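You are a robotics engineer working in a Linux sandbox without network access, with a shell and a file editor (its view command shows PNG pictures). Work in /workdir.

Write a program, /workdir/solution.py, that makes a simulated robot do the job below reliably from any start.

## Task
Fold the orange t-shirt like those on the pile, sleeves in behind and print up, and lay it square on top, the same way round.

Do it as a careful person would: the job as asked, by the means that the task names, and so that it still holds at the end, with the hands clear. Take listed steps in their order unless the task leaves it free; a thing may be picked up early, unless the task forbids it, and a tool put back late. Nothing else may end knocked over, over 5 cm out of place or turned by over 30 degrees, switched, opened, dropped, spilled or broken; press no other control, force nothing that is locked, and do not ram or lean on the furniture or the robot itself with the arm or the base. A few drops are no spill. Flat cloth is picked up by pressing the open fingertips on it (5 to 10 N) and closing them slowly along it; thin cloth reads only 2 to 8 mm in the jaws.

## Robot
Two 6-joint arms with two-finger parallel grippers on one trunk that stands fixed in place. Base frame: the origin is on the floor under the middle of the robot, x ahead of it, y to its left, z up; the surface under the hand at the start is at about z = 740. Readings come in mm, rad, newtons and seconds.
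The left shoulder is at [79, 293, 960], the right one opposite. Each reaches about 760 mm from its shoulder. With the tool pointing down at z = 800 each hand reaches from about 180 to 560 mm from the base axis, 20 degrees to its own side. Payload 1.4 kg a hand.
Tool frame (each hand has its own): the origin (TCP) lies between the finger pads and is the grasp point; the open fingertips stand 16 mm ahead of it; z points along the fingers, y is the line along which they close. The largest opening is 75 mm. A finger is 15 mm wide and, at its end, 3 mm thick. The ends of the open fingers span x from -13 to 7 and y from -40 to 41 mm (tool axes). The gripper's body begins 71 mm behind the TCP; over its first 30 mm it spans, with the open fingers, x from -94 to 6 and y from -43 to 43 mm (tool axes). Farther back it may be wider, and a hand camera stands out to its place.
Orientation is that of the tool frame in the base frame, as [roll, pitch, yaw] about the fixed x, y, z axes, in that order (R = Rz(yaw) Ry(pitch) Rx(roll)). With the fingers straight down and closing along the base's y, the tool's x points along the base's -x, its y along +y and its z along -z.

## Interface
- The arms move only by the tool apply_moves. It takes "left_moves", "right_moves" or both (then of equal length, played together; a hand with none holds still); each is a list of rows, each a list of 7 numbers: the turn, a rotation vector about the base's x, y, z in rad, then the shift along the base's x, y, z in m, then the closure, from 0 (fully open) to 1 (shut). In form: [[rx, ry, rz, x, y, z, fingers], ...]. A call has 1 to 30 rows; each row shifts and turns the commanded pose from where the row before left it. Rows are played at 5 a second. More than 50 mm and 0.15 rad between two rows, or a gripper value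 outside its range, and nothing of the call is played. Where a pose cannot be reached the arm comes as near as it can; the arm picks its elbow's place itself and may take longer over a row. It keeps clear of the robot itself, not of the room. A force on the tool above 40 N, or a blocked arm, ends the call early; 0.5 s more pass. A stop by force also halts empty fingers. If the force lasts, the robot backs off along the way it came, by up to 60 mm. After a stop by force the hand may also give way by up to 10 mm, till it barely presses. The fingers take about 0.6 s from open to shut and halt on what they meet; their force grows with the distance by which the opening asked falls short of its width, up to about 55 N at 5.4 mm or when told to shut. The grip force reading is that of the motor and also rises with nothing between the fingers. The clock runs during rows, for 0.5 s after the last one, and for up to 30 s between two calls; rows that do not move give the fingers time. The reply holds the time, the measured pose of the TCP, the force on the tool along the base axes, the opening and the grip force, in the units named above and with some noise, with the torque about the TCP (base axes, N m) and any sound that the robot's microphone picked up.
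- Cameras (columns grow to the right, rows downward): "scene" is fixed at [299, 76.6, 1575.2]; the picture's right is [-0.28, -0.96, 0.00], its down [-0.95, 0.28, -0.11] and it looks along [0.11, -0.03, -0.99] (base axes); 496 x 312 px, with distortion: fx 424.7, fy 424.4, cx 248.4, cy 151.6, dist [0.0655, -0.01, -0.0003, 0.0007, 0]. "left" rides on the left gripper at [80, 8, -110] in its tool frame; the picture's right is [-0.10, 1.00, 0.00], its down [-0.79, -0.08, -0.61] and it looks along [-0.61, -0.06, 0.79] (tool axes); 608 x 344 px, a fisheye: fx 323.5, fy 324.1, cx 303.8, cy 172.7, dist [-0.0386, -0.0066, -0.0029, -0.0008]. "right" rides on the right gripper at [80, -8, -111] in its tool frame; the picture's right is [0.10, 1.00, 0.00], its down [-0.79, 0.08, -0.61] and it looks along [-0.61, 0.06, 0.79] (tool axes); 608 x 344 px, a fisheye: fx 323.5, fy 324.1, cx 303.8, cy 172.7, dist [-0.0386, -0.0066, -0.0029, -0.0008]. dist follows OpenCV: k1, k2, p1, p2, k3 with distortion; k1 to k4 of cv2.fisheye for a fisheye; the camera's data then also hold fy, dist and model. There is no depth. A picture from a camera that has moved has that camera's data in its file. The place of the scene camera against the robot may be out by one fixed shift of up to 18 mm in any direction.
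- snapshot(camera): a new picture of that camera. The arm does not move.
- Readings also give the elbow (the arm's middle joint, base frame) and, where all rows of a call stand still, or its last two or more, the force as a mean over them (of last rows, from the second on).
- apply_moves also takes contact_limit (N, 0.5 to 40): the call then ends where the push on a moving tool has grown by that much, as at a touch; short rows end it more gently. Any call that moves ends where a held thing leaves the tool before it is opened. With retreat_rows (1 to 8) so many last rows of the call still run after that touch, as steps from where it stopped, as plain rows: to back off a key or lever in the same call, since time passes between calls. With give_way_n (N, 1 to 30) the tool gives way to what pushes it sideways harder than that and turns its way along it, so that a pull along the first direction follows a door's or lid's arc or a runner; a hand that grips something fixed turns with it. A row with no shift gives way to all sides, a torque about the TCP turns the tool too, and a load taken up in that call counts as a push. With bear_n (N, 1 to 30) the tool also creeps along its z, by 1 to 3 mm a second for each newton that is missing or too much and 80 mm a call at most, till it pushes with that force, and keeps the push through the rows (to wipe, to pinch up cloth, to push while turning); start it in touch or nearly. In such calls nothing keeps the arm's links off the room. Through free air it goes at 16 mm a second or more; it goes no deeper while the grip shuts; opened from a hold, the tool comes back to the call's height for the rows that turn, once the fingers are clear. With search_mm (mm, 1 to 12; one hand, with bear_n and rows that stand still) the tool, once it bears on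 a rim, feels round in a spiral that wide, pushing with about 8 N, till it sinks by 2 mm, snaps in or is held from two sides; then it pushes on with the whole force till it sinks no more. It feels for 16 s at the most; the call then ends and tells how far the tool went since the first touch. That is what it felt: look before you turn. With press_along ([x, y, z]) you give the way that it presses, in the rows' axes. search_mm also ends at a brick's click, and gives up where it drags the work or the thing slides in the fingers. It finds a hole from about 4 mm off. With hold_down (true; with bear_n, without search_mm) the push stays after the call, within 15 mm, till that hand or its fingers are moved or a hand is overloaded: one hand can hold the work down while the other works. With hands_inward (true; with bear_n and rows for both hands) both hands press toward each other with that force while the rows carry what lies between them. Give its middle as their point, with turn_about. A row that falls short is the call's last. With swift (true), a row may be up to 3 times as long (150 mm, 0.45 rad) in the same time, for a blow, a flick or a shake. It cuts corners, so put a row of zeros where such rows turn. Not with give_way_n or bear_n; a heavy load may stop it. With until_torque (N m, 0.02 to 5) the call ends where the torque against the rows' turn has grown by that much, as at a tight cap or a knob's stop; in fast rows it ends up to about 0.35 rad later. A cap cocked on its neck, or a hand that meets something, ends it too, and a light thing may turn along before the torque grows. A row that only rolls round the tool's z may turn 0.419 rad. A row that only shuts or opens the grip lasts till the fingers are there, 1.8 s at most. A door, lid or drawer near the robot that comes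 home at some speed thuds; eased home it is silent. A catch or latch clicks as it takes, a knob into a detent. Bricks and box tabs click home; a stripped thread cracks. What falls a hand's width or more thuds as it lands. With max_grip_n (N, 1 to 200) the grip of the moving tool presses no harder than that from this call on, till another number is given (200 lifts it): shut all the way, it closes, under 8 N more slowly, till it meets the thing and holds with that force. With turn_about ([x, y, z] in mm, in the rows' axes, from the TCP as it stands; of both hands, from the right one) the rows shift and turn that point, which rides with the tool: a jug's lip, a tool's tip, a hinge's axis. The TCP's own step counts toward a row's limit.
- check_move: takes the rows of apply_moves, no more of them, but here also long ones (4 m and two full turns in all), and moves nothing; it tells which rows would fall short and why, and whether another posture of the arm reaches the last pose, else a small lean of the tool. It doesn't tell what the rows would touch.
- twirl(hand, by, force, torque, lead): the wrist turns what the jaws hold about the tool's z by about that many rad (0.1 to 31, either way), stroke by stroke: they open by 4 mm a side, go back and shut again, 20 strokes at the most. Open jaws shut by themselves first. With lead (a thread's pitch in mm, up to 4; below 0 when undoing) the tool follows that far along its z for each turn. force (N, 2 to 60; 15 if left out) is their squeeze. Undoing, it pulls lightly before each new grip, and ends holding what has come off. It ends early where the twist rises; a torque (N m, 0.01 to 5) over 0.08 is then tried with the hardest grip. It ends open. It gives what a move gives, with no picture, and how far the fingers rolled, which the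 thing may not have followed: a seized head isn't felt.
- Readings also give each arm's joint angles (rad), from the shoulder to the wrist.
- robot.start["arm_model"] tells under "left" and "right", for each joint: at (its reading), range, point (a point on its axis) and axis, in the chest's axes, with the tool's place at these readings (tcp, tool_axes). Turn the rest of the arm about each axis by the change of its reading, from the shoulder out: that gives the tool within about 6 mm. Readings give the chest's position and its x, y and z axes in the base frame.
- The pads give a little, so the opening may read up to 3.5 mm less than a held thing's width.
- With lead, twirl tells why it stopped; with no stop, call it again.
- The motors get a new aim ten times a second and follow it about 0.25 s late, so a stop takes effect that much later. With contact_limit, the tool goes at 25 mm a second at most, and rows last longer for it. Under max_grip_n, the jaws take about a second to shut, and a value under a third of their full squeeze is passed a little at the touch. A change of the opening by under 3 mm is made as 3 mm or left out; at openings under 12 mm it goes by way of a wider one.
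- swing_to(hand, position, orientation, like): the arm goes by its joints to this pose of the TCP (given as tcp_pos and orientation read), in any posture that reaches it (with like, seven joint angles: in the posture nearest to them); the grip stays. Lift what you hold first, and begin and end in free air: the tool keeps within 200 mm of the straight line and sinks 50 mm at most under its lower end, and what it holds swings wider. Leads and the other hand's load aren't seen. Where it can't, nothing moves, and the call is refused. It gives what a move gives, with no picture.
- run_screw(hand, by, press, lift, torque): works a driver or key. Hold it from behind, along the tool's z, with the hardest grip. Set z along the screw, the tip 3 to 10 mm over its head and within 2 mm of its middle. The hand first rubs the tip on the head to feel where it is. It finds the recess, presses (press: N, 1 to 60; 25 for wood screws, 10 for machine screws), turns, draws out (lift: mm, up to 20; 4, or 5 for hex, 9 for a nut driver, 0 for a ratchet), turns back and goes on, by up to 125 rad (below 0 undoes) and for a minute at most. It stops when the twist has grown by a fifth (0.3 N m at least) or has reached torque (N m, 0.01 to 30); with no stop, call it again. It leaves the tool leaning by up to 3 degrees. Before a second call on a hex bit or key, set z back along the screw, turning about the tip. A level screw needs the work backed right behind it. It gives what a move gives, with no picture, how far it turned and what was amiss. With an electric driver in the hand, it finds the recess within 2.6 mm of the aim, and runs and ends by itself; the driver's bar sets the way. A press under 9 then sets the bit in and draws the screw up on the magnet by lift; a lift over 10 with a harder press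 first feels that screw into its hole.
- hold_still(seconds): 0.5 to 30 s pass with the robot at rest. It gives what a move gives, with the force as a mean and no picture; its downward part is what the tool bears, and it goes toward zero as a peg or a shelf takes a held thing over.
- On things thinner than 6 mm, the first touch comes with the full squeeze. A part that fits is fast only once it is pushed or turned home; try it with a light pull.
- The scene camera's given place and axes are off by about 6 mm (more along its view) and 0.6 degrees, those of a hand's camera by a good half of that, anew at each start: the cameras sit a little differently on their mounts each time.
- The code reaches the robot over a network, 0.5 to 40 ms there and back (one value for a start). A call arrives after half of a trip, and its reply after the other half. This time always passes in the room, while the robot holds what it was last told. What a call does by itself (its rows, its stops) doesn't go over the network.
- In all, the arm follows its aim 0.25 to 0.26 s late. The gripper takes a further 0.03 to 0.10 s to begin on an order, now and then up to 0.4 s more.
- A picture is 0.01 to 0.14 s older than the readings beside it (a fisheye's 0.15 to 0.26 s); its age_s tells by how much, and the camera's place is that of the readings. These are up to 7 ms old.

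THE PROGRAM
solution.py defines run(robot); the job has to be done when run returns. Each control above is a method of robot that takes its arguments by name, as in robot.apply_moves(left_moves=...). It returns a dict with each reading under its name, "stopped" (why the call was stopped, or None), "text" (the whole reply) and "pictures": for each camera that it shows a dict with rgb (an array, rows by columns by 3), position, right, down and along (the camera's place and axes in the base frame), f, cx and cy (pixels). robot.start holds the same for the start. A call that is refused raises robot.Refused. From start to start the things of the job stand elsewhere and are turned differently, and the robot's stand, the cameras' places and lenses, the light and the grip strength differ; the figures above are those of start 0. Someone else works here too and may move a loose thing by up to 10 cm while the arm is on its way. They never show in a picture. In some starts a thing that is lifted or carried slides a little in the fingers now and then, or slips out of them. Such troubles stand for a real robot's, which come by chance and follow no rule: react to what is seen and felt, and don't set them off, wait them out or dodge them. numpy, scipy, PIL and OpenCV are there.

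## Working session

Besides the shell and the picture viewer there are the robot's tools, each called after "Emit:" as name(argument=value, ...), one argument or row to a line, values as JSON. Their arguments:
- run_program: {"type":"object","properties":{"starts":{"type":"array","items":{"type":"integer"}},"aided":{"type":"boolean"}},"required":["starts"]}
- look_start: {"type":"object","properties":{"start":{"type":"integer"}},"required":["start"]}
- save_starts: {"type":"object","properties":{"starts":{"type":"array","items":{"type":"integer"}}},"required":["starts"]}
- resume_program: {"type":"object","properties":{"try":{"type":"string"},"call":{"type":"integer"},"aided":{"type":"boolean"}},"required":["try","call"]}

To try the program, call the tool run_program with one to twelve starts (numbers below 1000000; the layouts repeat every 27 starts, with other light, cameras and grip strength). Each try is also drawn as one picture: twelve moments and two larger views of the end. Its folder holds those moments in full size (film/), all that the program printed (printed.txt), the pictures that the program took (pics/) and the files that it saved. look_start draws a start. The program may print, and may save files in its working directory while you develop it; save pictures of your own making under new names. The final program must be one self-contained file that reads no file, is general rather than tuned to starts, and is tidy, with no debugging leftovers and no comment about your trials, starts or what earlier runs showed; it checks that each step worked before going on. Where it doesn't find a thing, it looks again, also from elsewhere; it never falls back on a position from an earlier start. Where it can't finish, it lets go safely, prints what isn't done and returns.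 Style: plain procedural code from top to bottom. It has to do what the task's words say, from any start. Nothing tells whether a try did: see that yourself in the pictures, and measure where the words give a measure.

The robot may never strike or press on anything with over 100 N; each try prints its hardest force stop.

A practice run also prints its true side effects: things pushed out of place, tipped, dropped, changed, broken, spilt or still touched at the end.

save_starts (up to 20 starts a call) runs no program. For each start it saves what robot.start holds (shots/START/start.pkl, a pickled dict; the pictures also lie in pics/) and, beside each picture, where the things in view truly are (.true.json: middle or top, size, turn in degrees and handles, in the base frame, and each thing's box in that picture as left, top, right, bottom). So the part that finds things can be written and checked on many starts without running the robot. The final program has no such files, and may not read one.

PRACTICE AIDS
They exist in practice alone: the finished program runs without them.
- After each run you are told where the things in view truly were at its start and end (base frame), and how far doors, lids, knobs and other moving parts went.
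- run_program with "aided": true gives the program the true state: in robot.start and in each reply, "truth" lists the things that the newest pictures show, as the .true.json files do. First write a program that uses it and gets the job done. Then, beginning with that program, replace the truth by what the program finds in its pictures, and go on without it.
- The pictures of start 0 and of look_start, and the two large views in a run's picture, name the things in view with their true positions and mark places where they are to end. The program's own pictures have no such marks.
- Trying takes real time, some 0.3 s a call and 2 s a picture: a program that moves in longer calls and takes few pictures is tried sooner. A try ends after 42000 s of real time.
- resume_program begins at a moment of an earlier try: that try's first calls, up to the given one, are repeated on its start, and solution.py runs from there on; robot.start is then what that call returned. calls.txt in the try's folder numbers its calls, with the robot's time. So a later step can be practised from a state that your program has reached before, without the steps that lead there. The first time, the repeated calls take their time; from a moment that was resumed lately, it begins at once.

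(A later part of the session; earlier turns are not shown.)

View /workdir/tmp/m.png

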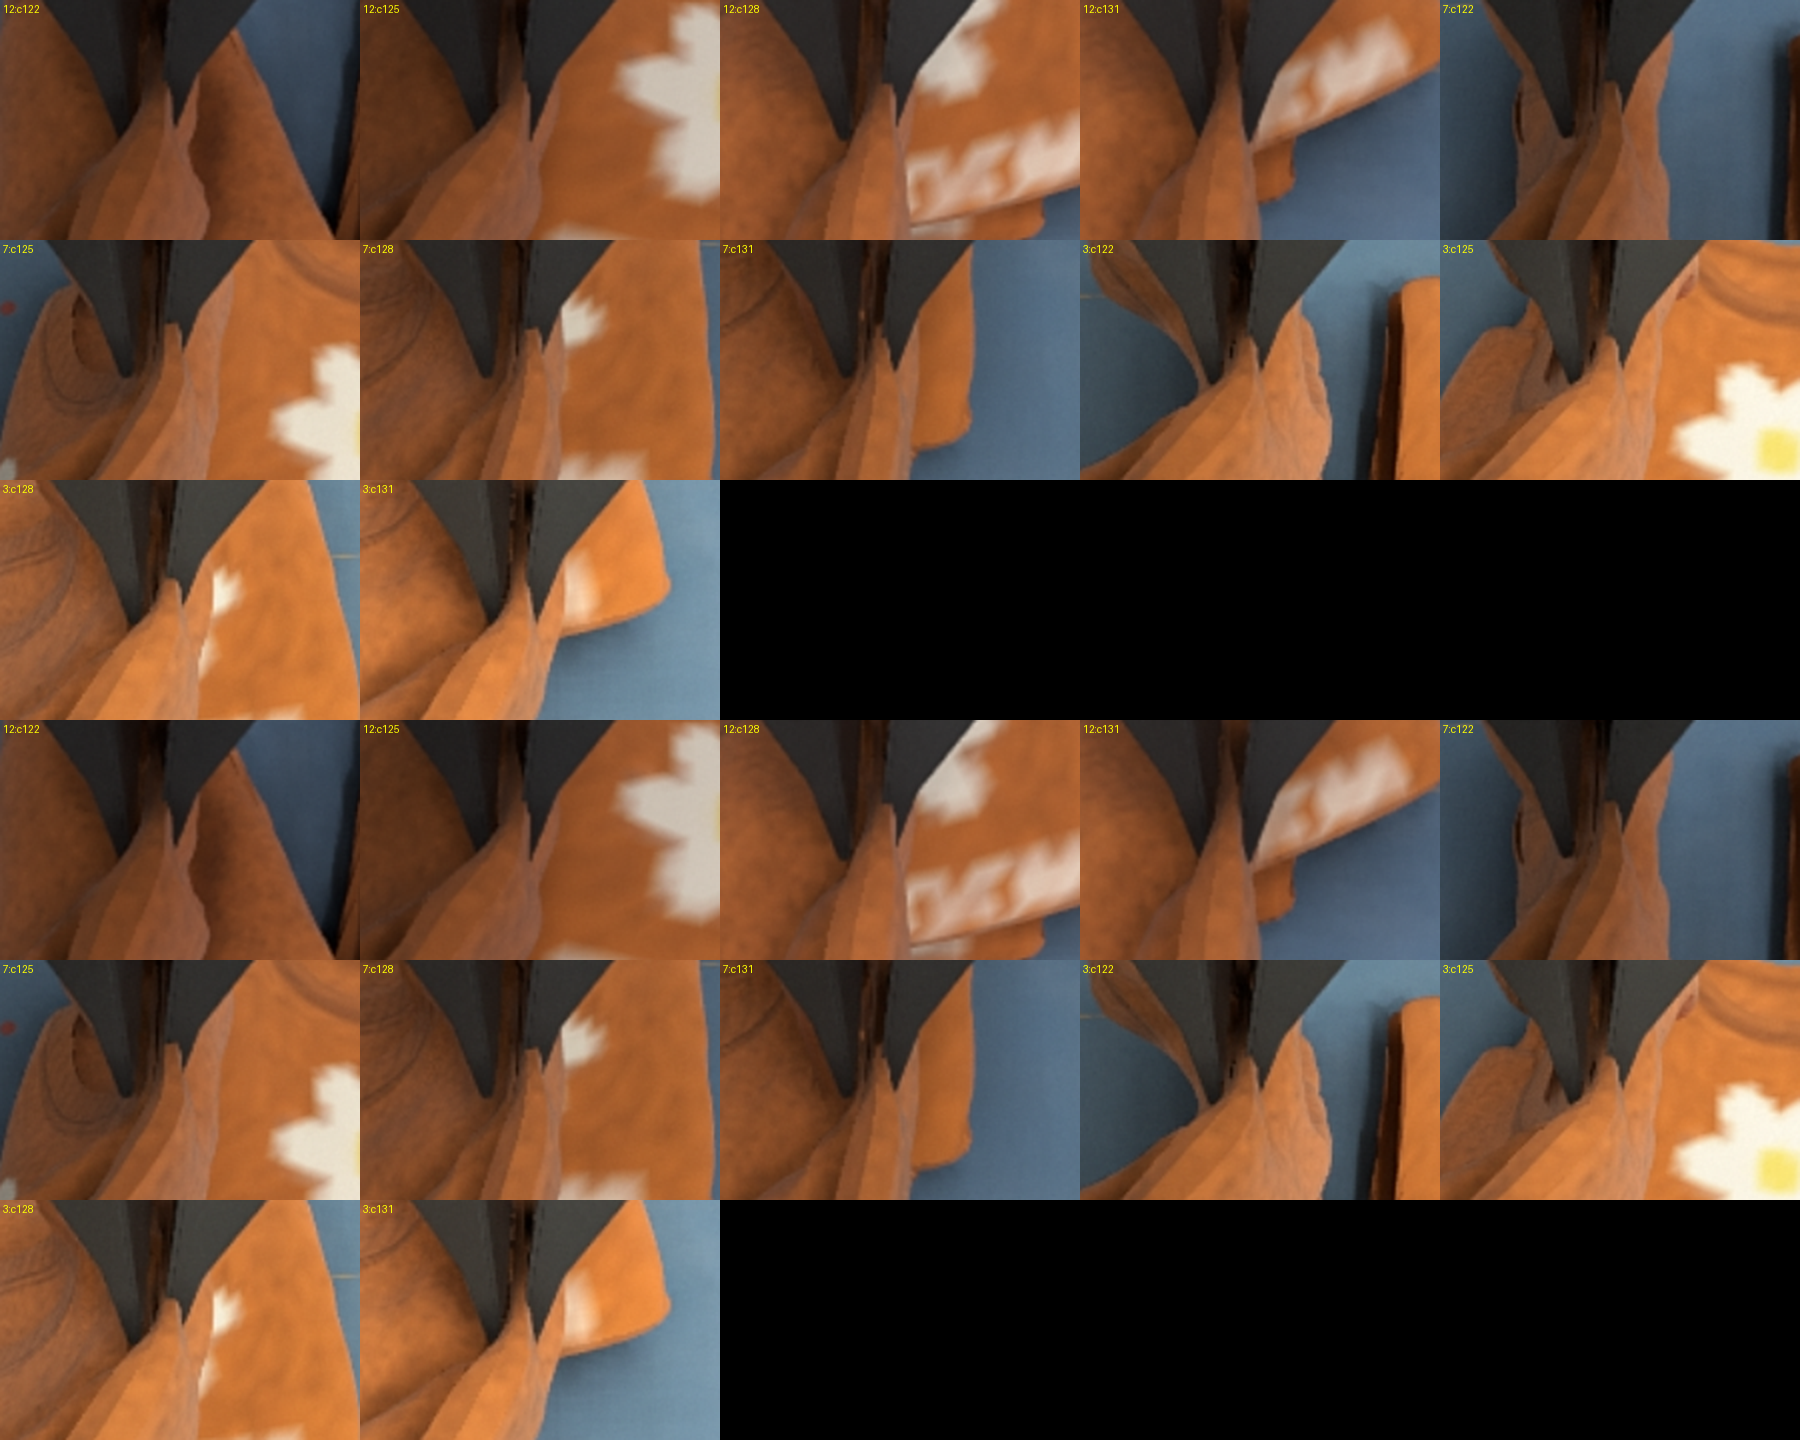

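```bash
cd /workdir/dev; wc -l *.py; cat devhead.py; cat core.py
```

```text
   13 cal1.py
   56 cal2.py
   21 cal3.py
   31 cal4.py
   21 cal5.py
   38 cal6.py
   28 cam.py
  357 core.py
   15 crop.py
   27 devhead.py
    8 dry8.py
   19 e1.py
   21 e2.py
   27 e3.py
   56 e4.py
   29 e5.py
   42 e6.py
  121 e7.py
  175 e8.py
   25 fake.py
   29 fit1.py
   48 fitbody.py
   18 fitbody2.py
    9 gr.py
   75 grasp.py
   36 grasp_old.py
   22 ik.py
   22 kin.py
   59 lib0.py
   94 lib1.py
   13 mont.py
   18 sheet.py
    8 stack.py
   15 steps.py
   22 t_survey.py
   11 tab.py
   17 tips.py
   45 vis.py
   18 zoom.py
 1709 total
import time, pickle, os, sys
import numpy as np
np.set_printoptions(precision=1, suppress=True, linewidth=200)
CENTRES={0:(529,-1),1:(456,-15),2:(508,68),3:(475,-42),4:(440,63),5:(528,-52),6:(473,43),7:(524,19),8:(449,44),9:(486,3),10:(513,11),11:(453,130),12:(496,42),13:(438,-129)}
def log(*a):
    with open('log.txt','a') as f: print(*a,file=f)
def trace(at,part):
    r=state['reading']; state['n']+=1
    out=f" c{state['n']} {sys._getframe(2).f_code.co_name if sys._getframe(2).f_code.co_name!='go' else sys._getframe(3).f_code.co_name} t={r['clock']:.0f}/{time.time()-state['t0']:.0f}"
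    for h in part:
        p,R=pose(h); q,Q,w=at[h]
        out+=f" |{h[0]} {np.round(p).astype(int)} e={np.round(p-q).astype(int)} re={np.degrees(Rotation.from_matrix(R@Q.T).magnitude()):.0f} tilt={np.degrees(np.arccos(min(1,-R[2,2]))):.0f} op={r[h+'_opening']}"
    log(out)
    for l in r['text'].split('\n'):
        if 'joints allow' not in l and 'so far' not in l and (':' not in l[:45] or 'reach' in l or 'stop' in l or 'sound' in l): log('   !!',l.replace('out of reach, approached as far as the arm can','OOR')[:200])
def truth(name='orange t-shirt'):
    t=[x for x in (state.get('truth') or []) if x['name']==name]
    return max(t,key=lambda x:x['centre'][2]) if t else None
def layout(robot):
    T=[x for x in robot.start['truth'] if x['name']=='orange t-shirt'][0]
    return [k for k,c in CENTRES.items() if np.hypot(*(np.array(c)-T['centre'][:2]))<3][0]
def plan_picture(name,views,corner=(130,-380),shape=(640,760),cell=1.,z=743):
    ims=[top_view(v,corner,shape,cell,z)[::-1,::-1] for v in views]
    cv2.imwrite(name+'.png',np.hstack(ims)[...,::-1])
def keep(name,**kw):
    pickle.dump(dict(error=state['error'],opening=state['opening'],n=state['n'],**kw),open(name+'.pkl','wb'))
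    log('KEEP',name,'call',state['n'])
import cv2
import numpy as np
from scipy import ndimage
from scipy.optimize import least_squares
from scipy.spatial.transform import Rotation

SIDE = {'left': 1, 'right': -1}
HAND = {1: 'left', -1: 'right'}
UP = np.array([0., 0., 1.])
TIP = np.array([-3., 0., 16.])      # middle of the fingertips in the tool frame
TABLE = 740.
CLOTH = TABLE + 3

# One half of the open shirt's outline, as (along from the hem, across from the middle).
HALF_SHIRT = np.array([(0, 167), (257, 167), (247, 205), (341, 257), (397, 167), (439, 72), (453, 55), (439, 22)], float)
SHIRT = np.vstack([HALF_SHIRT * [1, -1], HALF_SHIRT[::-1]])

# Expected size of the errors: camera shift and turn, then for an arm its six joint offsets and its shift.
SPREAD = {'scene': np.array([12, 12, 15, .6, .6, .6]),
          'left': np.array([2, 2, 2, .5, .4, .4, .6, .5, .8, 3, 2, 3, 20, 6, 6])}
SPREAD['right'] = SPREAD['left']

state = {}


class Trouble(Exception):
    """A step cannot be finished."""


# ---------------------------------------------------------------- geometry

def turn(axis, degrees):
    return cv2.Rodrigues(np.radians(degrees) * np.asarray(axis, float))[0]


def heading(degrees):
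    return np.array([np.cos(np.radians(degrees)), np.sin(np.radians(degrees)), 0.])


def bearing(vector):
    return np.degrees(np.arctan2(vector[1], vector[0]))


def lean(axes, tilt, toward):
    """Tilt a tool so that its fingers point toward the given bearing."""
    return turn(heading(toward - 90), tilt) @ axes


def tool(yaw=0., tilt=0., toward=0.):
    """Tool axes with the fingers down and the camera on the side opposite to yaw."""
    return lean(turn(UP, yaw) @ np.diag([-1., 1., -1.]), tilt, toward)


def place(frame, along, across, z=TABLE):
    """The point with these coordinates in a frame (x, y, yaw) on the table."""
    return np.array([frame[0], frame[1], z]) + along * heading(frame[2]) + across * heading(frame[2] + 90)


def within(frame, points):
    """The (along, across) coordinates of points in a frame."""
    return (np.asarray(points)[..., :2] - frame[:2]) @ turn(UP, frame[2])[:2, :2]


# ---------------------------------------------------------------- the arms

def joints(hand, tip, axes):
    """A point on each joint's axis, and the axes, for a tool pose as the motors read it."""
    wrist = tip - axes @ (TIP + [44, 0, 166.3])
    base = np.array([60., 300. * SIDE[hand], 960.])
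    out = heading(bearing(wrist - base))
    across = np.cross(UP, out)
    link = axes[:, 2] - across * (axes[:, 2] @ across)
    link /= np.linalg.norm(link)
    shoulder, forearm_end = base + 20 * out, wrist - 74 * link
    span = np.linalg.norm(forearm_end - shoulder)
    line = (forearm_end - shoulder) / span
    part = (264 ** 2 - 252.2 ** 2 + span ** 2) / (2 * span)
    elbow = shoulder + part * line + np.sqrt(max(264 ** 2 - part ** 2, 0)) * np.cross(line, across)
    return (np.array([base, shoulder, elbow, forearm_end, wrist, wrist]),
            np.array([UP, across, across, across, np.cross(link, across), axes[:, 2]]))


def arm_error(posture, error):
    """The turn and shift that take what the motors read to where it truly is."""
    rotation, shift = np.eye(3), error[12:15]
    for point, axis, offset in zip(*posture, error[6:12]):
        step = turn(axis, offset)
        rotation, shift = rotation @ step, shift + rotation @ (point - step @ point)
    return rotation, shift


def read_pose(hand):
    axes = Rotation.from_euler('xyz', state['reading'][hand + '_orientation']).as_matrix()
    return np.array(state['reading'][hand + '_tcp_pos']) + axes @ TIP, axes


def pose(hand):
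    """Where the fingertips truly are."""
    tip, axes = read_pose(hand)
    rotation, shift = arm_error(joints(hand, tip, axes), state['error'][hand])
    return rotation @ tip + shift, rotation @ axes


def as_read(hand, tip, axes):
    """What the motors must read for the fingertips to be truly at this pose."""
    read = tip, axes
    for _ in range(2):
        rotation, shift = arm_error(joints(hand, *read), state['error'][hand])
        read = rotation.T @ (tip - shift), rotation.T @ axes
    return read


def in_reach(hand, tip, axes):
    points, _ = joints(hand, *as_read(hand, tip, axes))
    wrist_bend = (points[3] - points[2]) @ (points[4] - points[3]) / (252.2 * 74)
    return np.linalg.norm(points[3] - points[1]) < 494 and wrist_bend > -.14


def reaching(hand, tip, axes, toward=None):
    """The pose with the tool leaned just far enough to be in reach: first toward a bearing, then along the arm."""
    outward = bearing(tip - [60, 300 * SIDE[hand], 0])
    for tilt in range(80):
        first = 0 if toward is None else min(tilt, 32)
        leaned = lean(lean(axes, first, toward or 0), tilt - first, outward)
        if in_reach(hand, tip, leaned):
            return tip, leaned
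    return tip, lean(axes, 60, outward)


def move(ways, step=40., rows=1, **options):
    """Take each hand through its list of (tip, axes, opening); None keeps a value."""
    at = {hand: (*pose(hand), state['opening'][hand]) for hand in ways}
    paths = {hand: [(*read_pose(hand), None)] for hand in ways}
    for goals in zip(*ways.values()):
        ends = {hand: tuple(old if new is None else new for old, new in zip(at[hand], goal))
                for hand, goal in zip(ways, goals)}
        turns = {hand: Rotation.from_matrix(ends[hand][1] @ at[hand][1].T).as_rotvec() for hand in ways}
        count = int(np.ceil(max([rows] + [np.linalg.norm(ends[hand][0] - at[hand][0]) / step for hand in ways]
                                + [np.linalg.norm(t) / .125 for t in turns.values()])))
        for hand, (tip, axes, opening) in at.items():
            for k in np.arange(1, count + 1) / count:
                read = as_read(hand, tip + k * (ends[hand][0] - tip), cv2.Rodrigues(k * turns[hand])[0] @ axes)
                paths[hand].append((*read, opening + k * (ends[hand][2] - opening)))
        at = ends
    moves = {hand: [np.r_[Rotation.from_matrix(b[1] @ a[1].T).as_rotvec(),
                          (b[0] - b[1] @ TIP - a[0] + a[1] @ TIP) / 1000, np.clip(1 - b[2] / 75, 0, 1)].tolist()
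                    for a, b in zip(path, path[1:])] for hand, path in paths.items()}
    for first in range(0, max(map(len, moves.values())), 30):
        part = {hand: rows_of[first:first + 30] for hand, rows_of in moves.items()}
        state['reading'] = state['robot'].apply_moves(**{hand + '_moves': r for hand, r in part.items()}, **options)
        trace(at, part)  #DEV
        for hand, rows_of in part.items():
            state['opening'][hand] = 75 * (1 - rows_of[-1][6])
        if state['reading']['stopped']:
            return False
    return True


def go(goals, **options):
    return move({hand: [goal] for hand, goal in goals.items()}, **options)


def rest():
    state['reading'] = state['robot'].hold_still(seconds=.5)
    state['n'] += 1  #DEV


def park(hands=tuple(SIDE)):
    """Lift the hands and take them to their own sides, out of the scene camera's view."""
    ways = {}
    for hand in hands:
        tip, axes = pose(hand)
        above = np.array([max(tip[0], 280), tip[1], max(tip[2], 870)])
        ways[hand] = [(*reaching(hand, above, axes), None),
                      (np.array([280., 440. * SIDE[hand], 930.]), tool(20 * SIDE[hand]), 75)]
    move(ways, step=44)


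# ---------------------------------------------------------------- seeing

def colours(rgb):
    """The smoothed picture and its masks of orange cloth and of blue table."""
    image = cv2.GaussianBlur(rgb.astype(np.float32), (0, 0), .7) + 4
    red, green, blue = image.transpose(2, 0, 1)
    return image, (red > 1.3 * green) & (red > 1.6 * blue) & (red > 45), (blue > 1.2 * red) & (blue > 30)


def cloth_edges(rgb):
    """Pixels where cloth meets table, to a fraction of a pixel, and the directions out of the cloth."""
    image, cloth, table = colours(rgb)
    cloth = cv2.morphologyEx(cloth.astype(np.uint8), cv2.MORPH_OPEN, np.ones((3, 3), np.uint8))
    contours = cv2.findContours(cloth, cv2.RETR_EXTERNAL, cv2.CHAIN_APPROX_NONE)[0]
    pixels = np.vstack([c[::3, 0] for c in contours if len(c) > 40] + [np.zeros((0, 2), int)])
    slope = np.gradient(cv2.GaussianBlur(cloth.astype(np.float32), (0, 0), 2))
    outward = -np.stack(slope[::-1], -1)[pixels[:, 1], pixels[:, 0]]
    outward /= np.linalg.norm(outward, axis=1, keepdims=True) + 1e-9
    steps = np.arange(-4, 5.1, .5)
    probes = (pixels[:, None] + steps[:, None] * outward[:, None]).transpose(2, 0, 1)[::-1]
    on_cloth, on_table, redness = (ndimage.map_coordinates(layer.astype(np.float32), probes, order=1)
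                                   for layer in (cloth, table, image[..., 0] - image[..., 2]))
    clean = (on_cloth[:, :3].min(1) > .5) & (on_table[:, -3:].min(1) > .5)
    inside, outside = redness[:, :3].mean(1, keepdims=True), redness[:, -3:].mean(1, keepdims=True)
    depth = np.clip((redness - outside) / np.maximum(inside - outside, 1), 0, 1).sum(1, keepdims=True)
    return (pixels + (steps[0] - .25 + depth / 2) * outward)[clean], outward[clean]


def rays(picture, pixels):
    """The directions of pixels in the camera's own axes."""
    if not len(pixels):
        return np.zeros((0, 3))
    matrix = np.array([[picture['f'], 0, picture['cx']], [0, picture['fy'], picture['cy']], [0, 0, 1.]])
    undistort = cv2.fisheye.undistortPoints if picture['model'] == 'fisheye' else cv2.undistortPoints
    flat = undistort(np.asarray(pixels, float).reshape(-1, 1, 2), matrix, np.array(picture['dist'], float))
    return np.c_[flat[:, 0], np.ones(len(flat))]


def look(camera):
    """Take a picture and note its cloth edges and the arm's posture."""
    reply = state['robot'].snapshot(camera=camera)
    state['n'] += 1; state['truth'] = reply.get('truth')  #DEV
    view = dict(reply['pictures'][camera], camera=camera)
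    view['axes'] = np.array([view['right'], view['down'], view['along']]).T
    pixels, outward = cloth_edges(view['rgb'])
    view['edge'], view['next'] = rays(view, pixels), rays(view, pixels + outward[:, ::-1] * [-1, 1])
    if camera in SIDE:
        view['posture'] = joints(camera, *read_pose(camera))
    return view


def camera_pose(view, errors=None):
    error = (errors or state['error'])[view['camera']]
    position, axes = view['position'] + view['axes'] @ error[:3], view['axes'] @ turn(error[3:6], 1)
    if view['camera'] in SIDE:
        rotation, shift = arm_error(view['posture'], error)
        position, axes = rotation @ position + shift, rotation @ axes
    return position, axes


def on_level(camera, directions, z):
    """Where a camera's rays meet the level plane at height z."""
    position, axes = camera
    directions = directions @ axes.T
    return position[:2] + directions[:, :2] * (z - position[2]) / np.minimum(directions[:, 2:], -.05)


def edge_points(view, frame, z=CLOTH):
    """A view's cloth edges and their outward normals in a frame, and how far each point can be trusted."""
    camera = camera_pose(view)
    points = on_level(camera, view['edge'], z)
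    tangent = within(frame, on_level(camera, view['next'], z)) - within(frame, points)
    normals = np.c_[-tangent[:, 1], tangent[:, 0]] / (np.linalg.norm(tangent, axis=1, keepdims=True) + 1e-9)
    distance = np.hypot(np.linalg.norm(points - camera[0][:2], axis=1), camera[0][2] - z)
    trust = np.full(len(points), .7) if view['camera'] == 'scene' else (distance < 520) * 250 / np.maximum(distance, 200)
    return within(frame, points), normals, trust


def top_view(view, corner, shape, cell, z=CLOTH):
    """The picture redrawn as seen from straight above: rows along x, columns along y, black where unseen."""
    position, axes = camera_pose(view)
    grid = np.stack([*(np.indices(shape) * cell + np.reshape(corner, (2, 1, 1))), np.full(shape, z)], -1)
    local = ((grid - position) @ axes).reshape(-1, 1, 3)
    ahead = local[..., 2] > .45 * np.linalg.norm(local, axis=2)
    matrix = np.array([[view['f'], 0, view['cx']], [0, view['fy'], view['cy']], [0, 0, 1.]])
    project = cv2.fisheye.projectPoints if view['model'] == 'fisheye' else cv2.projectPoints
    pixels = project(local, np.zeros(3), np.zeros(3), matrix, np.array(view['dist'], float))[0]
    pixels = np.where(ahead[..., None], pixels, -9).reshape(*shape, 2).astype(np.float32)
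    return cv2.remap(view['rgb'], pixels, None, cv2.INTER_LINEAR)


def match_outline(views, outline, yaws, z=CLOTH):
    """The frame in which an outline covers most cloth and least table, and the share of it seen as cloth."""
    corner, shape, cell = np.array([-200., -1000.]), (260, 340), 5.
    votes = np.zeros(shape, np.float32)
    for view in views:
        _, cloth, table = colours(top_view(view, corner, shape, cell, z))
        votes += cloth.astype(np.float32) - table
    votes = np.sign(votes)
    middle = (outline.min(0) + outline.max(0)) / 2
    radius = int(np.linalg.norm(outline - middle, axis=1).max() / cell) + 7
    best = (-np.inf,)
    for yaw in yaws:
        mask = np.zeros((2 * radius + 1,) * 2, np.uint8)
        cv2.fillPoly(mask, [np.round((outline - middle) @ turn(UP, -yaw)[:2, :2] / cell + radius).astype(np.int32)[:, ::-1]], 1)
        rim = cv2.dilate(mask, np.ones((11, 11), np.uint8)) - mask
        _, score, _, (column, row) = cv2.minMaxLoc(cv2.matchTemplate(votes, mask.astype(np.float32) - rim, cv2.TM_CCORR))
        if score > best[0]:
            seen = votes[row:row + len(mask), column:column + len(mask)][mask > 0].mean()
            best = (score, np.r_[corner + (np.array([row, column]) + radius) * cell, yaw], seen)
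    return np.r_[place(best[1], *-middle)[:2], best[1][2]], best[2]


def nearest_sides(points, normals, outline):
    """For each edge point the nearest side of an outline that faces its way: distance, a point on it, its normal."""
    sides = np.roll(outline, -1, 0) - outline
    facing = np.c_[sides[:, 1], -sides[:, 0]] / np.linalg.norm(sides, axis=1, keepdims=True)
    offsets = points[:, None] - outline
    share = np.clip((offsets * sides).sum(2) / (sides * sides).sum(1), 0, 1)
    gaps = np.linalg.norm(offsets - share[..., None] * sides, axis=2) + 1000 * (normals @ facing.T < .8)
    nearest = gaps.argmin(1)
    return gaps.min(1), outline[nearest], facing[nearest]


def fit_outline(views, outline, frame, calibrate=(), gates=(30, 15, 8), z=CLOTH):
    """Refine an outline's frame, and the errors of the named cameras, on the edges seen.

    Also gives the share of the edge points near the outline that lie on it."""
    cuts = np.cumsum([3] + [len(SPREAD[name]) for name in calibrate])
    for gate in np.repeat(gates, 2):
        pairs, all_gaps = [], []
        for view in views:
            points, normals, trust = edge_points(view, frame, z)
            gaps, anchors, facing = nearest_sides(points, normals, outline)
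            weight = trust * (gaps < gate) / np.hypot(1, 4 * gaps / gate)
            pairs.append((view, anchors, facing, weight))
            all_gaps.append(gaps[trust > 0])

        def misfit(x):
            errors = dict(state['error'], **dict(zip(calibrate, np.split(x, cuts)[1:])))
            terms = [weight * ((within(x[:3], on_level(camera_pose(view, errors), view['edge'], z)) - anchors) * facing).sum(1)
                     for view, anchors, facing, weight in pairs]
            return np.concatenate(terms + [5 * errors[name] / SPREAD[name] for name in calibrate] + [.02 * (x[:3] - frame)])

        x = least_squares(misfit, np.concatenate([frame] + [state['error'][name] for name in calibrate]), max_nfev=4).x
        frame = x[:3]
        state['error'].update(zip(calibrate, np.split(x, cuts)[1:]))
    gaps = np.concatenate(all_gaps)
    return frame, (gaps < 6).sum() / max((gaps < 40).sum(), 40)


def survey():
    """Find the open shirt and, from its outline in several views, the errors of the arms and cameras."""
    views = [look(hand) for hand in SIDE]
    park()
    views.append(look('scene'))
    frame, seen = match_outline(views[-1:], SHIRT, range(-180, 180, 4))
    frame = fit_outline(views[-1:], SHIRT, frame, ['scene'])[0]
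    log('coarse', frame, seen)  #DEV
    for stations in ([(60, 170, 900, 15), (60, 170, 900, 15)], [(230, 140, 890, -80)] * 2, [(300, 240, 815, 0)] * 2, [(50, 150, 815, 75)] * 2):
        goals = {}
        for hand, (along, across, z, yaw) in zip(SIDE, stations):
            tip = place(frame, along, SIDE[hand] * (across + 40), z)
            tip[0] = max(tip[0], 290)
            yaw = np.clip(SIDE[hand] * yaw + frame[2] - bearing(tip - [60, 300 * SIDE[hand], 0]), -100, 100) + bearing(tip - [60, 300 * SIDE[hand], 0])
            goals[hand] = (*reaching(hand, tip, tool(yaw)), 75)
        go(goals, step=44)
        rest()
        views += [look(hand) for hand in SIDE]
    frame, share = fit_outline(views, SHIRT, frame, list(SPREAD), (60, 30, 15, 8))
    log('survey', frame, share, state['error'])  #DEV
    state['views'] = views  #DEV
    return frame


def begin(robot):
    state.update(robot=robot, reading=robot.start, error={name: np.zeros(len(spread)) for name, spread in SPREAD.items()},
                 opening={hand: robot.start[hand + '_opening'] for hand in SIDE})
    state.update(n=0, t0=time.time())  #DEV
```

```bash
cd /workdir/dev; cat grasp.py; cat e8.py
```

```text
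def look_at(hand, target, yaw, distance=380.):
    """Look down at a point from a hand's camera."""
    toward = bearing(target - [60, 300 * SIDE[hand], 0])
    for tilt in range(0, 55, 3):
        axes = lean(tool(free_yaw(hand, target, yaw)), tilt, toward)
        tip = target + axes @ (np.array([-83, 0, 126.]) - distance * np.array([-.45, 0, .89]))
        if in_reach(hand, tip, axes):
            break
    go({hand: (tip, axes, 75)}, step=44)
    rest()
    return look(hand)


def free_yaw(hand, tip, yaw, limit=103):
    """The nearest yaw that the wrist's last joint allows at a place."""
    arm = bearing(tip - [60, 300 * SIDE[hand], 0])
    return arm + np.clip(yaw - arm, -limit, limit)


def edge_offset(views, point, outward, z=CLOTH, window=30, gate=35):
    """How far beyond a point, along the bearing outward, the cloth's edge is seen; None where there is none."""
    points, normals, trust = map(np.concatenate, zip(*(edge_points(view, np.r_[point[:2], outward], z) for view in views)))
    near = (abs(points[:, 0]) < gate) & (abs(points[:, 1]) < window) & (normals[:, 0] > .75) & (trust > 0)
    if near.sum() < 4:
        return None
    points, normals = points[near], normals[near]
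    return np.median(points[:, 0] + points[:, 1] * np.median(normals[:, 1] / normals[:, 0]))


# ---------------------------------------------------------------- taking hold of cloth

def holds(hand):
    return state['reading'][hand + '_opening'] > .8


def scoop(grasps, inset, opening=45., z=CLOTH):
    """Take cloth by an edge or a corner, given as hand: (point, the edges' outward bearings, tool axes).

    The inner finger pins the cloth while the outer one slides in from the bare table and stands the edge up."""
    points = {hand: point for hand, (point, _, _) in grasps.items()}
    outward = {hand: heading(np.mean(edges)) for hand, (_, edges, _) in grasps.items()}
    hands, tools = list(grasps), {}
    for hand, (point, edges, axes) in grasps.items():
        across = np.cross(UP, outward[hand])
        across *= np.sign(across @ (point - [60, 300 * SIDE[hand], 0]))
        tools[hand] = reaching(hand, point - outward[hand] * inset, axes, bearing(across))[1]

    def above(height):
        return {hand: (points[hand] + outward[hand] * (opening / 2 - inset) + UP * height, tools[hand], opening)
                for hand in hands}

    go({hand: (*reaching(hand, tip, axes), opening) for hand, (tip, axes, _) in above(85 + z - CLOTH).items()}, step=44)
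    for attempt in range(3):
        go(above(50 + z - CLOTH))
        go(above(34 + z - CLOTH))
        for hand in hands:
            view = look(hand)
            for edge in grasps[hand][1]:
                offset = edge_offset([view], points[hand], edge, z)
                log('   offset', hand, offset)  #DEV
                points[hand] = points[hand] + heading(edge) * (offset or 0)
        go(above(12))
        bear = dict(bear_n=6, press_along=[0, 0, -1], rows=5)
        go({hand: (None, None, None) for hand in hands}, **bear)
        for hand in hands: look(hand)  #DEV
        go({hand: (pose(hand)[0] - outward[hand] * (opening / 2 - 1), None, 0) for hand in hands}, **bear)
        for hand in hands: look(hand); log('   held', hand, round((points[hand] - pose(hand)[0]) @ outward[hand]), state['reading'][hand + '_opening'])  #DEV
        hands = [hand for hand in hands if not holds(hand)]
        if not hands:
            return points
        go({hand: (pose(hand)[0] + UP * 40, None, 20) for hand in hands})
        inset += 4
    raise Trouble('the cloth could not be picked up')


def fold_sleeve(frame,s,u=324,H=55,F=94.,top=14):
    hand=HAND[s]; e=205+(u-247)*52/94; p=place(frame,u,s*e); out=heading(frame[2]+90*s)
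    R=tool(frame[2],5,frame[2]-90*s)
    scoop({hand:(p,[frame[2]+90*s],R)},22)
    tip=pose(hand)[0]; z0=tip[2]; a,b=within(frame,tip); r=s*b-F
    way=[]; R0=tool(frame[2])
    go({hand:(tip+UP*26,None,0)})
    for t in np.arange(1,11)/10:
        q=place(frame,a,s*(F+r*np.cos(np.pi*t)),z0+top+(H-top)*abs(np.sin(np.pi*t))**.7)
        way.append((*reaching(hand,q,R0,frame[2]),0))
    move({hand:way[:-2]},step=46); move({hand:way[-2:]},step=46)
    move({hand:[(*reaching(hand,q-out*16,R0,frame[2]),30),(*reaching(hand,q-out*50,R0,frame[2]),30)]},rows=2)
    go({hand:(*reaching(hand,q-out*50+UP*70,R0),30)})
    park([hand]); v=look('scene'); plan_picture('step%d'%(1 if s<0 else 2),[v]); log(truth())
    return v

def side_at(views,frame,u,s,guess=95,z=CLOTH+4):
    o=edge_offset(views,place(frame,u,s*guess),frame[2]+90*s,z,25,45)
    return np.nan if o is None else s*(guess+o)

def both_views(frame,u):
    hand='left' if place(frame,u,0)[1]>-40 else 'right'
    v=look_at(hand,place(frame,u,0),frame[2]-90*SIDE[hand]); park([hand])
    return [v,look('scene')]

def box(length,width): return np.array([(-1,-1),(1,-1),(1,1),(-1,1)])*[length/2,width/2]

def measure(views,frame,length,width,z):
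    frame=match_outline(views,box(length,width),frame[2]+np.arange(-32,33,4),z)[0] if False else frame
    for gates in ((60,35),(25,)):
        frame,share=fit_outline(views,box(length,width),frame,gates=gates,z=z)
        o=[edge_offset(views,place(frame,*(np.array([length,width])/2*heading(b)[:2])),frame[2]+b,z,70,35) for b in (0,90,180,270)]
        o=[-(o[k-2] or 0) if o[k] is None else o[k] for k in range(4)]
        frame=np.r_[place(frame,(o[0]-o[2])/2,(o[1]-o[3])/2)[:2],frame[2]]; length+=o[0]+o[2]; width+=o[1]+o[3]
    log('MEASURE',frame,round(length),round(width),round(share,2))
    return frame,length,width

def corner_tool(hand,point,heading_,s,inward=6,tilt=24):
    yaw=free_yaw(hand,point,heading_+s*45)
    return lean(tool(yaw,inward,yaw-90*s),tilt,yaw+180)

def fold_half(frame,views,H=130,land=392,inset=30):
    prof={s:np.array([side_at(views,frame,u,s) for u in (30,100,170,240,310,390)]) for s in (1,-1)}
    log('profile',prof[1],prof[-1],'width',prof[1]-prof[-1])
    us=np.array([30,100,170,240,310,390]); m=(prof[1]+prof[-1])/2; ok=np.isfinite(m); k1,k0=np.polyfit(us[ok],m[ok],1)
    grasps={}
    for s,hand in HAND.items():
        v=prof[s][0] if np.isfinite(prof[s][0]) else s*92
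        p=place(frame,0,v); p=p-heading(frame[2])*(edge_offset(views,p-heading(frame[2]+90*s)*25,frame[2]+180,gate=45) or 0)
        grasps[hand]=(p,[frame[2]+180*s,frame[2]+90*s],corner_tool(hand,p,frame[2],s))
    frame=np.r_[place(frame,0,k0)[:2],frame[2]+np.degrees(k1)]
    pts=scoop(grasps,inset,z=CLOTH+3)
    tips={h:pose(h)[0] for h in SIDE}; loc={h:within(frame,tips[h]) for h in SIDE}; hem=np.mean([within(frame,pts[h])[0] for h in SIDE])
    go({h:(tips[h]+UP*26,None,0) for h in SIDE})
    pull=max(0,(min(t[0] for t in tips.values())-235)/np.cos(np.radians(frame[2])))
    ways={h:[] for h in SIDE}; ends={}; half=(loc['left'][1]-loc['right'][1])/2; depth=np.mean([l[0] for l in loc.values()])-hem
    land=hem+425-depth
    for s,h in HAND.items():
        a,b=loc[h]; z0=tips[h][2]; R=pose(h)[1]
        end=place(frame,land-pull,s*half); R1=tool(free_yaw(h,end,frame[2]+s*80),22,frame[2]-90*s); w=Rotation.from_matrix(R1@R.T).as_rotvec()
        ways[h].append((place(frame,a-pull,b,z0+14),R,0))
        for t in np.arange(1,13)/12:
            k=(1-np.cos(np.pi*t))/2
            q=place(frame,a-pull+k*(land-a),b+min(1,2*k)*(s*half-b),z0+14+14*t+(H-20)*abs(np.sin(np.pi*t))**.8)
            ways[h].append((*reaching(h,q,cv2.Rodrigues(k*w)[0]@R),0))
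        ends[h]=q,R1
    move({h:w[:-2] for h,w in ways.items()},step=40); move({h:w[-2:] for h,w in ways.items()},step=30); look('right'); look('left')
    f=heading(frame[2])
    move({h:[(*reaching(h,q+f*16,R),30),(*reaching(h,q+f*45,R),30)] for h,(q,R) in ends.items()},rows=2)
    go({h:(*reaching(h,q+f*35+UP*70,R),30) for h,(q,R) in ends.items()})
    park()
    return np.r_[place(frame,hem+335-pull,0)[:2],frame[2]]

def packet_views(frame,name,z=752):
    views=both_views(frame,0)
    plan_picture(name,views,corner=frame[:2]-200,shape=(400,400),z=z); log(truth())
    return measure(views,frame,225,195,z)

def trail(path,pivot,yaw):
    """Yaw of a towed thing along a path."""
    L=np.linalg.norm((path[0]-pivot)[:2]); d=bearing(path[0]-pivot); out=[yaw]
    for a,b in zip(path,path[1:]):
        for k in np.arange(1,6)/5:
            p=a+k*(b-a); n=bearing(p-pivot); yaw+=(n-d+180)%360-180; d=n; pivot=p-L*heading(d)
        out.append(yaw)
    return np.array(out),pivot

def watch(pile):
    p=np.array([400,380,900.]); b=bearing(place(pile,130,100)-p)
    go({'left':(p,tool(b+22,42,b),75)},step=44)

def stage(frame,length,width,goal,L=175):
    h='right'; way=within(goal,place(goal,0,0)-place(frame,0,0)+place(goal,0,0))
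    p=place(frame,np.clip(way[0]/max(-way[1],1)*(width/2-20),-length/2+30,30),-width/2); R=tool(frame[2],11,frame[2]+90)
    scoop({h:(p,[frame[2]-90],R)},38,52.,z=752)
    tip=pose(h)[0]; z0=tip[2]; loc=within(frame,tip); d=bearing(loc)
    go({h:(tip+UP*26,None,0)})
    end=place(goal,*loc); d0,d1=heading(frame[2]+d),heading(goal[2]+d); P0,P1=tip*[1,1,0]-L*d0,end*[1,1,0]-L*d1; D=np.linalg.norm(P1-P0)
    t=np.linspace(0,1,15)[:,None]
    P=(2*t**3-3*t**2+1)*P0+(t**3-2*t**2+t)*D*d0+(3*t**2-2*t**3)*P1+(t**3-t**2)*D*d1
    T=(6*t**2-6*t)*(P0-P1)+(3*t**2-4*t+1)*D*d0+(3*t**2-2*t)*D*d1
    path=P+L*T/np.linalg.norm(T,axis=1,keepdims=True); path[:,0]=np.maximum(path[:,0],222); path[:,2]=z0+12
    yaws,_=trail(path,P0,frame[2]); log('stage',goal,'predicted yaw',yaws[-1],path[:,:2].round().tolist())
    way=[(*reaching(h,q,lean(tool(free_yaw(h,q,y)),np.clip((270-q[0])/3,0,15),180)),0) for q,y in zip(path[1:],yaws[1:])]
    move({h:way[:7]},step=40); look('scene'); move({h:way[7:-1]},step=40); move({h:way[-1:]},rows=2)
    q=pose(h)[0]; go({h:(q+UP*2,None,26)},rows=2); go({h:(q+UP*70,None,26)}); park([h])

def flip(frame,length,width,pile,H=105,d=22,zr=22,pw=.7):
    h='right'; p=place(frame,0,width/2); R=tool(frame[2],11,frame[2]-90)
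    if p[0]<250: R=lean(R,12,180)
    pts=scoop({h:(p,[frame[2]+90],R)},38,52.,z=752)
    tip=pose(h)[0]; z0=tip[2]; a,b=within(frame,tip); go({h:(tip+UP*26,None,0)})
    end=place(pile,a,-width/2+d,782+zr); way=[]
    for t in np.arange(1,15)/14:
        k=(1-np.cos(np.pi*t))/2; q=tip+k*(end-tip); base=z0+14+t*(end[2]-z0-14)
        q[2]=base+(TABLE+H-(z0+14+end[2])/2)*abs(np.sin(np.pi*t))**pw
        way.append((*reaching(h,q,lean(tool(frame[2]+k*(pile[2]-frame[2])),np.clip((270-q[0])/3,0,15),180)),0))
    watch(pile)
    for part in (way[:6],way[6:8],way[8:11],way[11:]):
        move({h:part},step=35); look(h); look('left')
    out=heading(pile[2]-90)
    move({h:[(end+out*16,None,30),(end+out*50,None,30)]},rows=2); go({h:(end+out*55+UP*70,None,30)})

def roll_round(frame,length,width,pile,H=110,lift=40,zr=20):
    h='right'; p=place(frame,-length/2,0); R=tool(frame[2]+90,11,frame[2])
    scoop({h:(p,[frame[2]+180],R)},36,52.,z=752)
    tip=pose(h)[0]; z0=tip[2]; go({h:(tip+UP*26,None,0)}); L=170
    T=np.array([265.,min(tip[1]+140,170),z0+12]); path=np.linspace(tip+UP*12,T,7); yaws,_=trail(path,tip+L*heading(frame[2]),frame[2]); th=yaws[-1]
    move({h:[(*reaching(h,q,tool(free_yaw(h,q,y+90))),0) for q,y in zip(path[1:],yaws[1:])]},step=40); look(h); look('scene')
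    way=[]
    for t in np.arange(1,15)/14:
        k=(1-np.cos(np.pi*t*.85))/(1-np.cos(np.pi*.85)); q=T+heading(th)*440*k; q[2]=z0+12+25*t+(H-28)*abs(np.sin(np.pi*t**1.3))**.7
        way.append((*reaching(h,q,tool(free_yaw(h,q,th+90))),0))
    watch(pile)
    for part in (way[:7],way[7:11],way[11:]):
        move({h:part},step=35); look('left')
    look('scene'); q0=q
    from scipy.interpolate import CubicSpline
    K=np.array([q0,place(pile,229+115,90),place(pile,229+80,-55),place(pile,170,-60),place(pile,22,0)]); sk=np.r_[0,np.cumsum(np.linalg.norm(np.diff(K[:,:2],axis=0),axis=1))]
    path=CubicSpline(sk,K,bc_type='natural')(np.linspace(0,sk[-1],25)); uv=within(pile,path)
    gap=np.hypot(np.maximum(uv[:,0]-229,0),np.maximum(abs(uv[:,1])-95,0))
    path[:,2]=np.where(gap>0,np.interp(gap,[80,170],[782+lift,z0+25]),np.interp(uv[:,0],[40,200],[782+zr,782+lift]))
    yaws,_=trail(path,q0-L*heading(th),th); log('round',th,'predicted',yaws[-1]+180,pile[2],path.round().tolist())
    way=[(*reaching(h,q,tool(free_yaw(h,q,y+90,112))),0) for q,y in zip(path[1:],yaws[1:])]
    for part in (way[:8],way[8:14],way[14:19],way[19:]):
        move({h:part},step=35); look('left'); look(h)
    q=path[-1]; f=heading(pile[2])
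    move({h:[(q-f*10,None,30),(q-f*20+UP*70,None,30)]},rows=2)

def final(pile):
    look('left'); v=look_at('right',place(pile,115,0,790),pile[2]); T=truth(); log(T); plan_picture('final',[v],corner=place(pile,115,0)[:2]-200,shape=(400,400),z=797)
    if T: log('RESULT corners',within(pile,np.array(T['corners'])).round().tolist(),'neck',within(pile,np.array(T['neck'])).round(),'top',T['top_z'])

def run(robot):
    begin(robot); st=layout(robot); frame=survey(); park()
    look_at('right',np.array([430,-430,780.]),0); P=truth('folded orange t-shirt'); park(['right'])
    pile=np.r_[place(np.r_[P['centre'][:2],P['yaw']+90],-114.5,0)[:2],P['yaw']+90]
    log('FOLD right'); v=fold_sleeve(frame,-1,H=45,top=12)
    new,share=fit_outline([v],SHIRT,frame,gates=(25,12,8)); log('refit',frame,new,share); frame=new
    log('FOLD left'); fold_sleeve(frame,1,H=60,top=18)
    views=both_views(frame,220); plan_picture('strip',views); keep('sides',frame=frame,pile=pile)
    log('FOLD half'); frame=fold_half(frame,views)
    frame,length,width=packet_views(frame,'packet'); keep('half',frame=frame,pile=pile,length=length,width=width)
    V={0:dict(H=105),12:dict(H=80),7:dict(H=130),11:dict(H=105),4:dict(H=90),3:dict(H=150),10:dict(H=115,pw=.5)}
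    if st in V:
        goal=np.r_[place(pile,114,95+30+width/2)[:2],pile[2]]
        log('FOLD stage'); stage(frame,length,width,goal)
        frame,length,width=packet_views(goal,'staged'); keep('staged',frame=frame,pile=pile,length=length,width=width)
        log('FOLD flip',V[st]); flip(frame,length,width,pile,**V[st])
    else:
        kw={1:dict(H=110,lift=40),6:dict(H=90,lift=25),8:dict(H=140,lift=40),9:dict(H=110,lift=60),13:dict(H=125,lift=30)}[st]
        log('FOLD round',kw); roll_round(frame,length,width,pile,**kw)
    final(pile)
```

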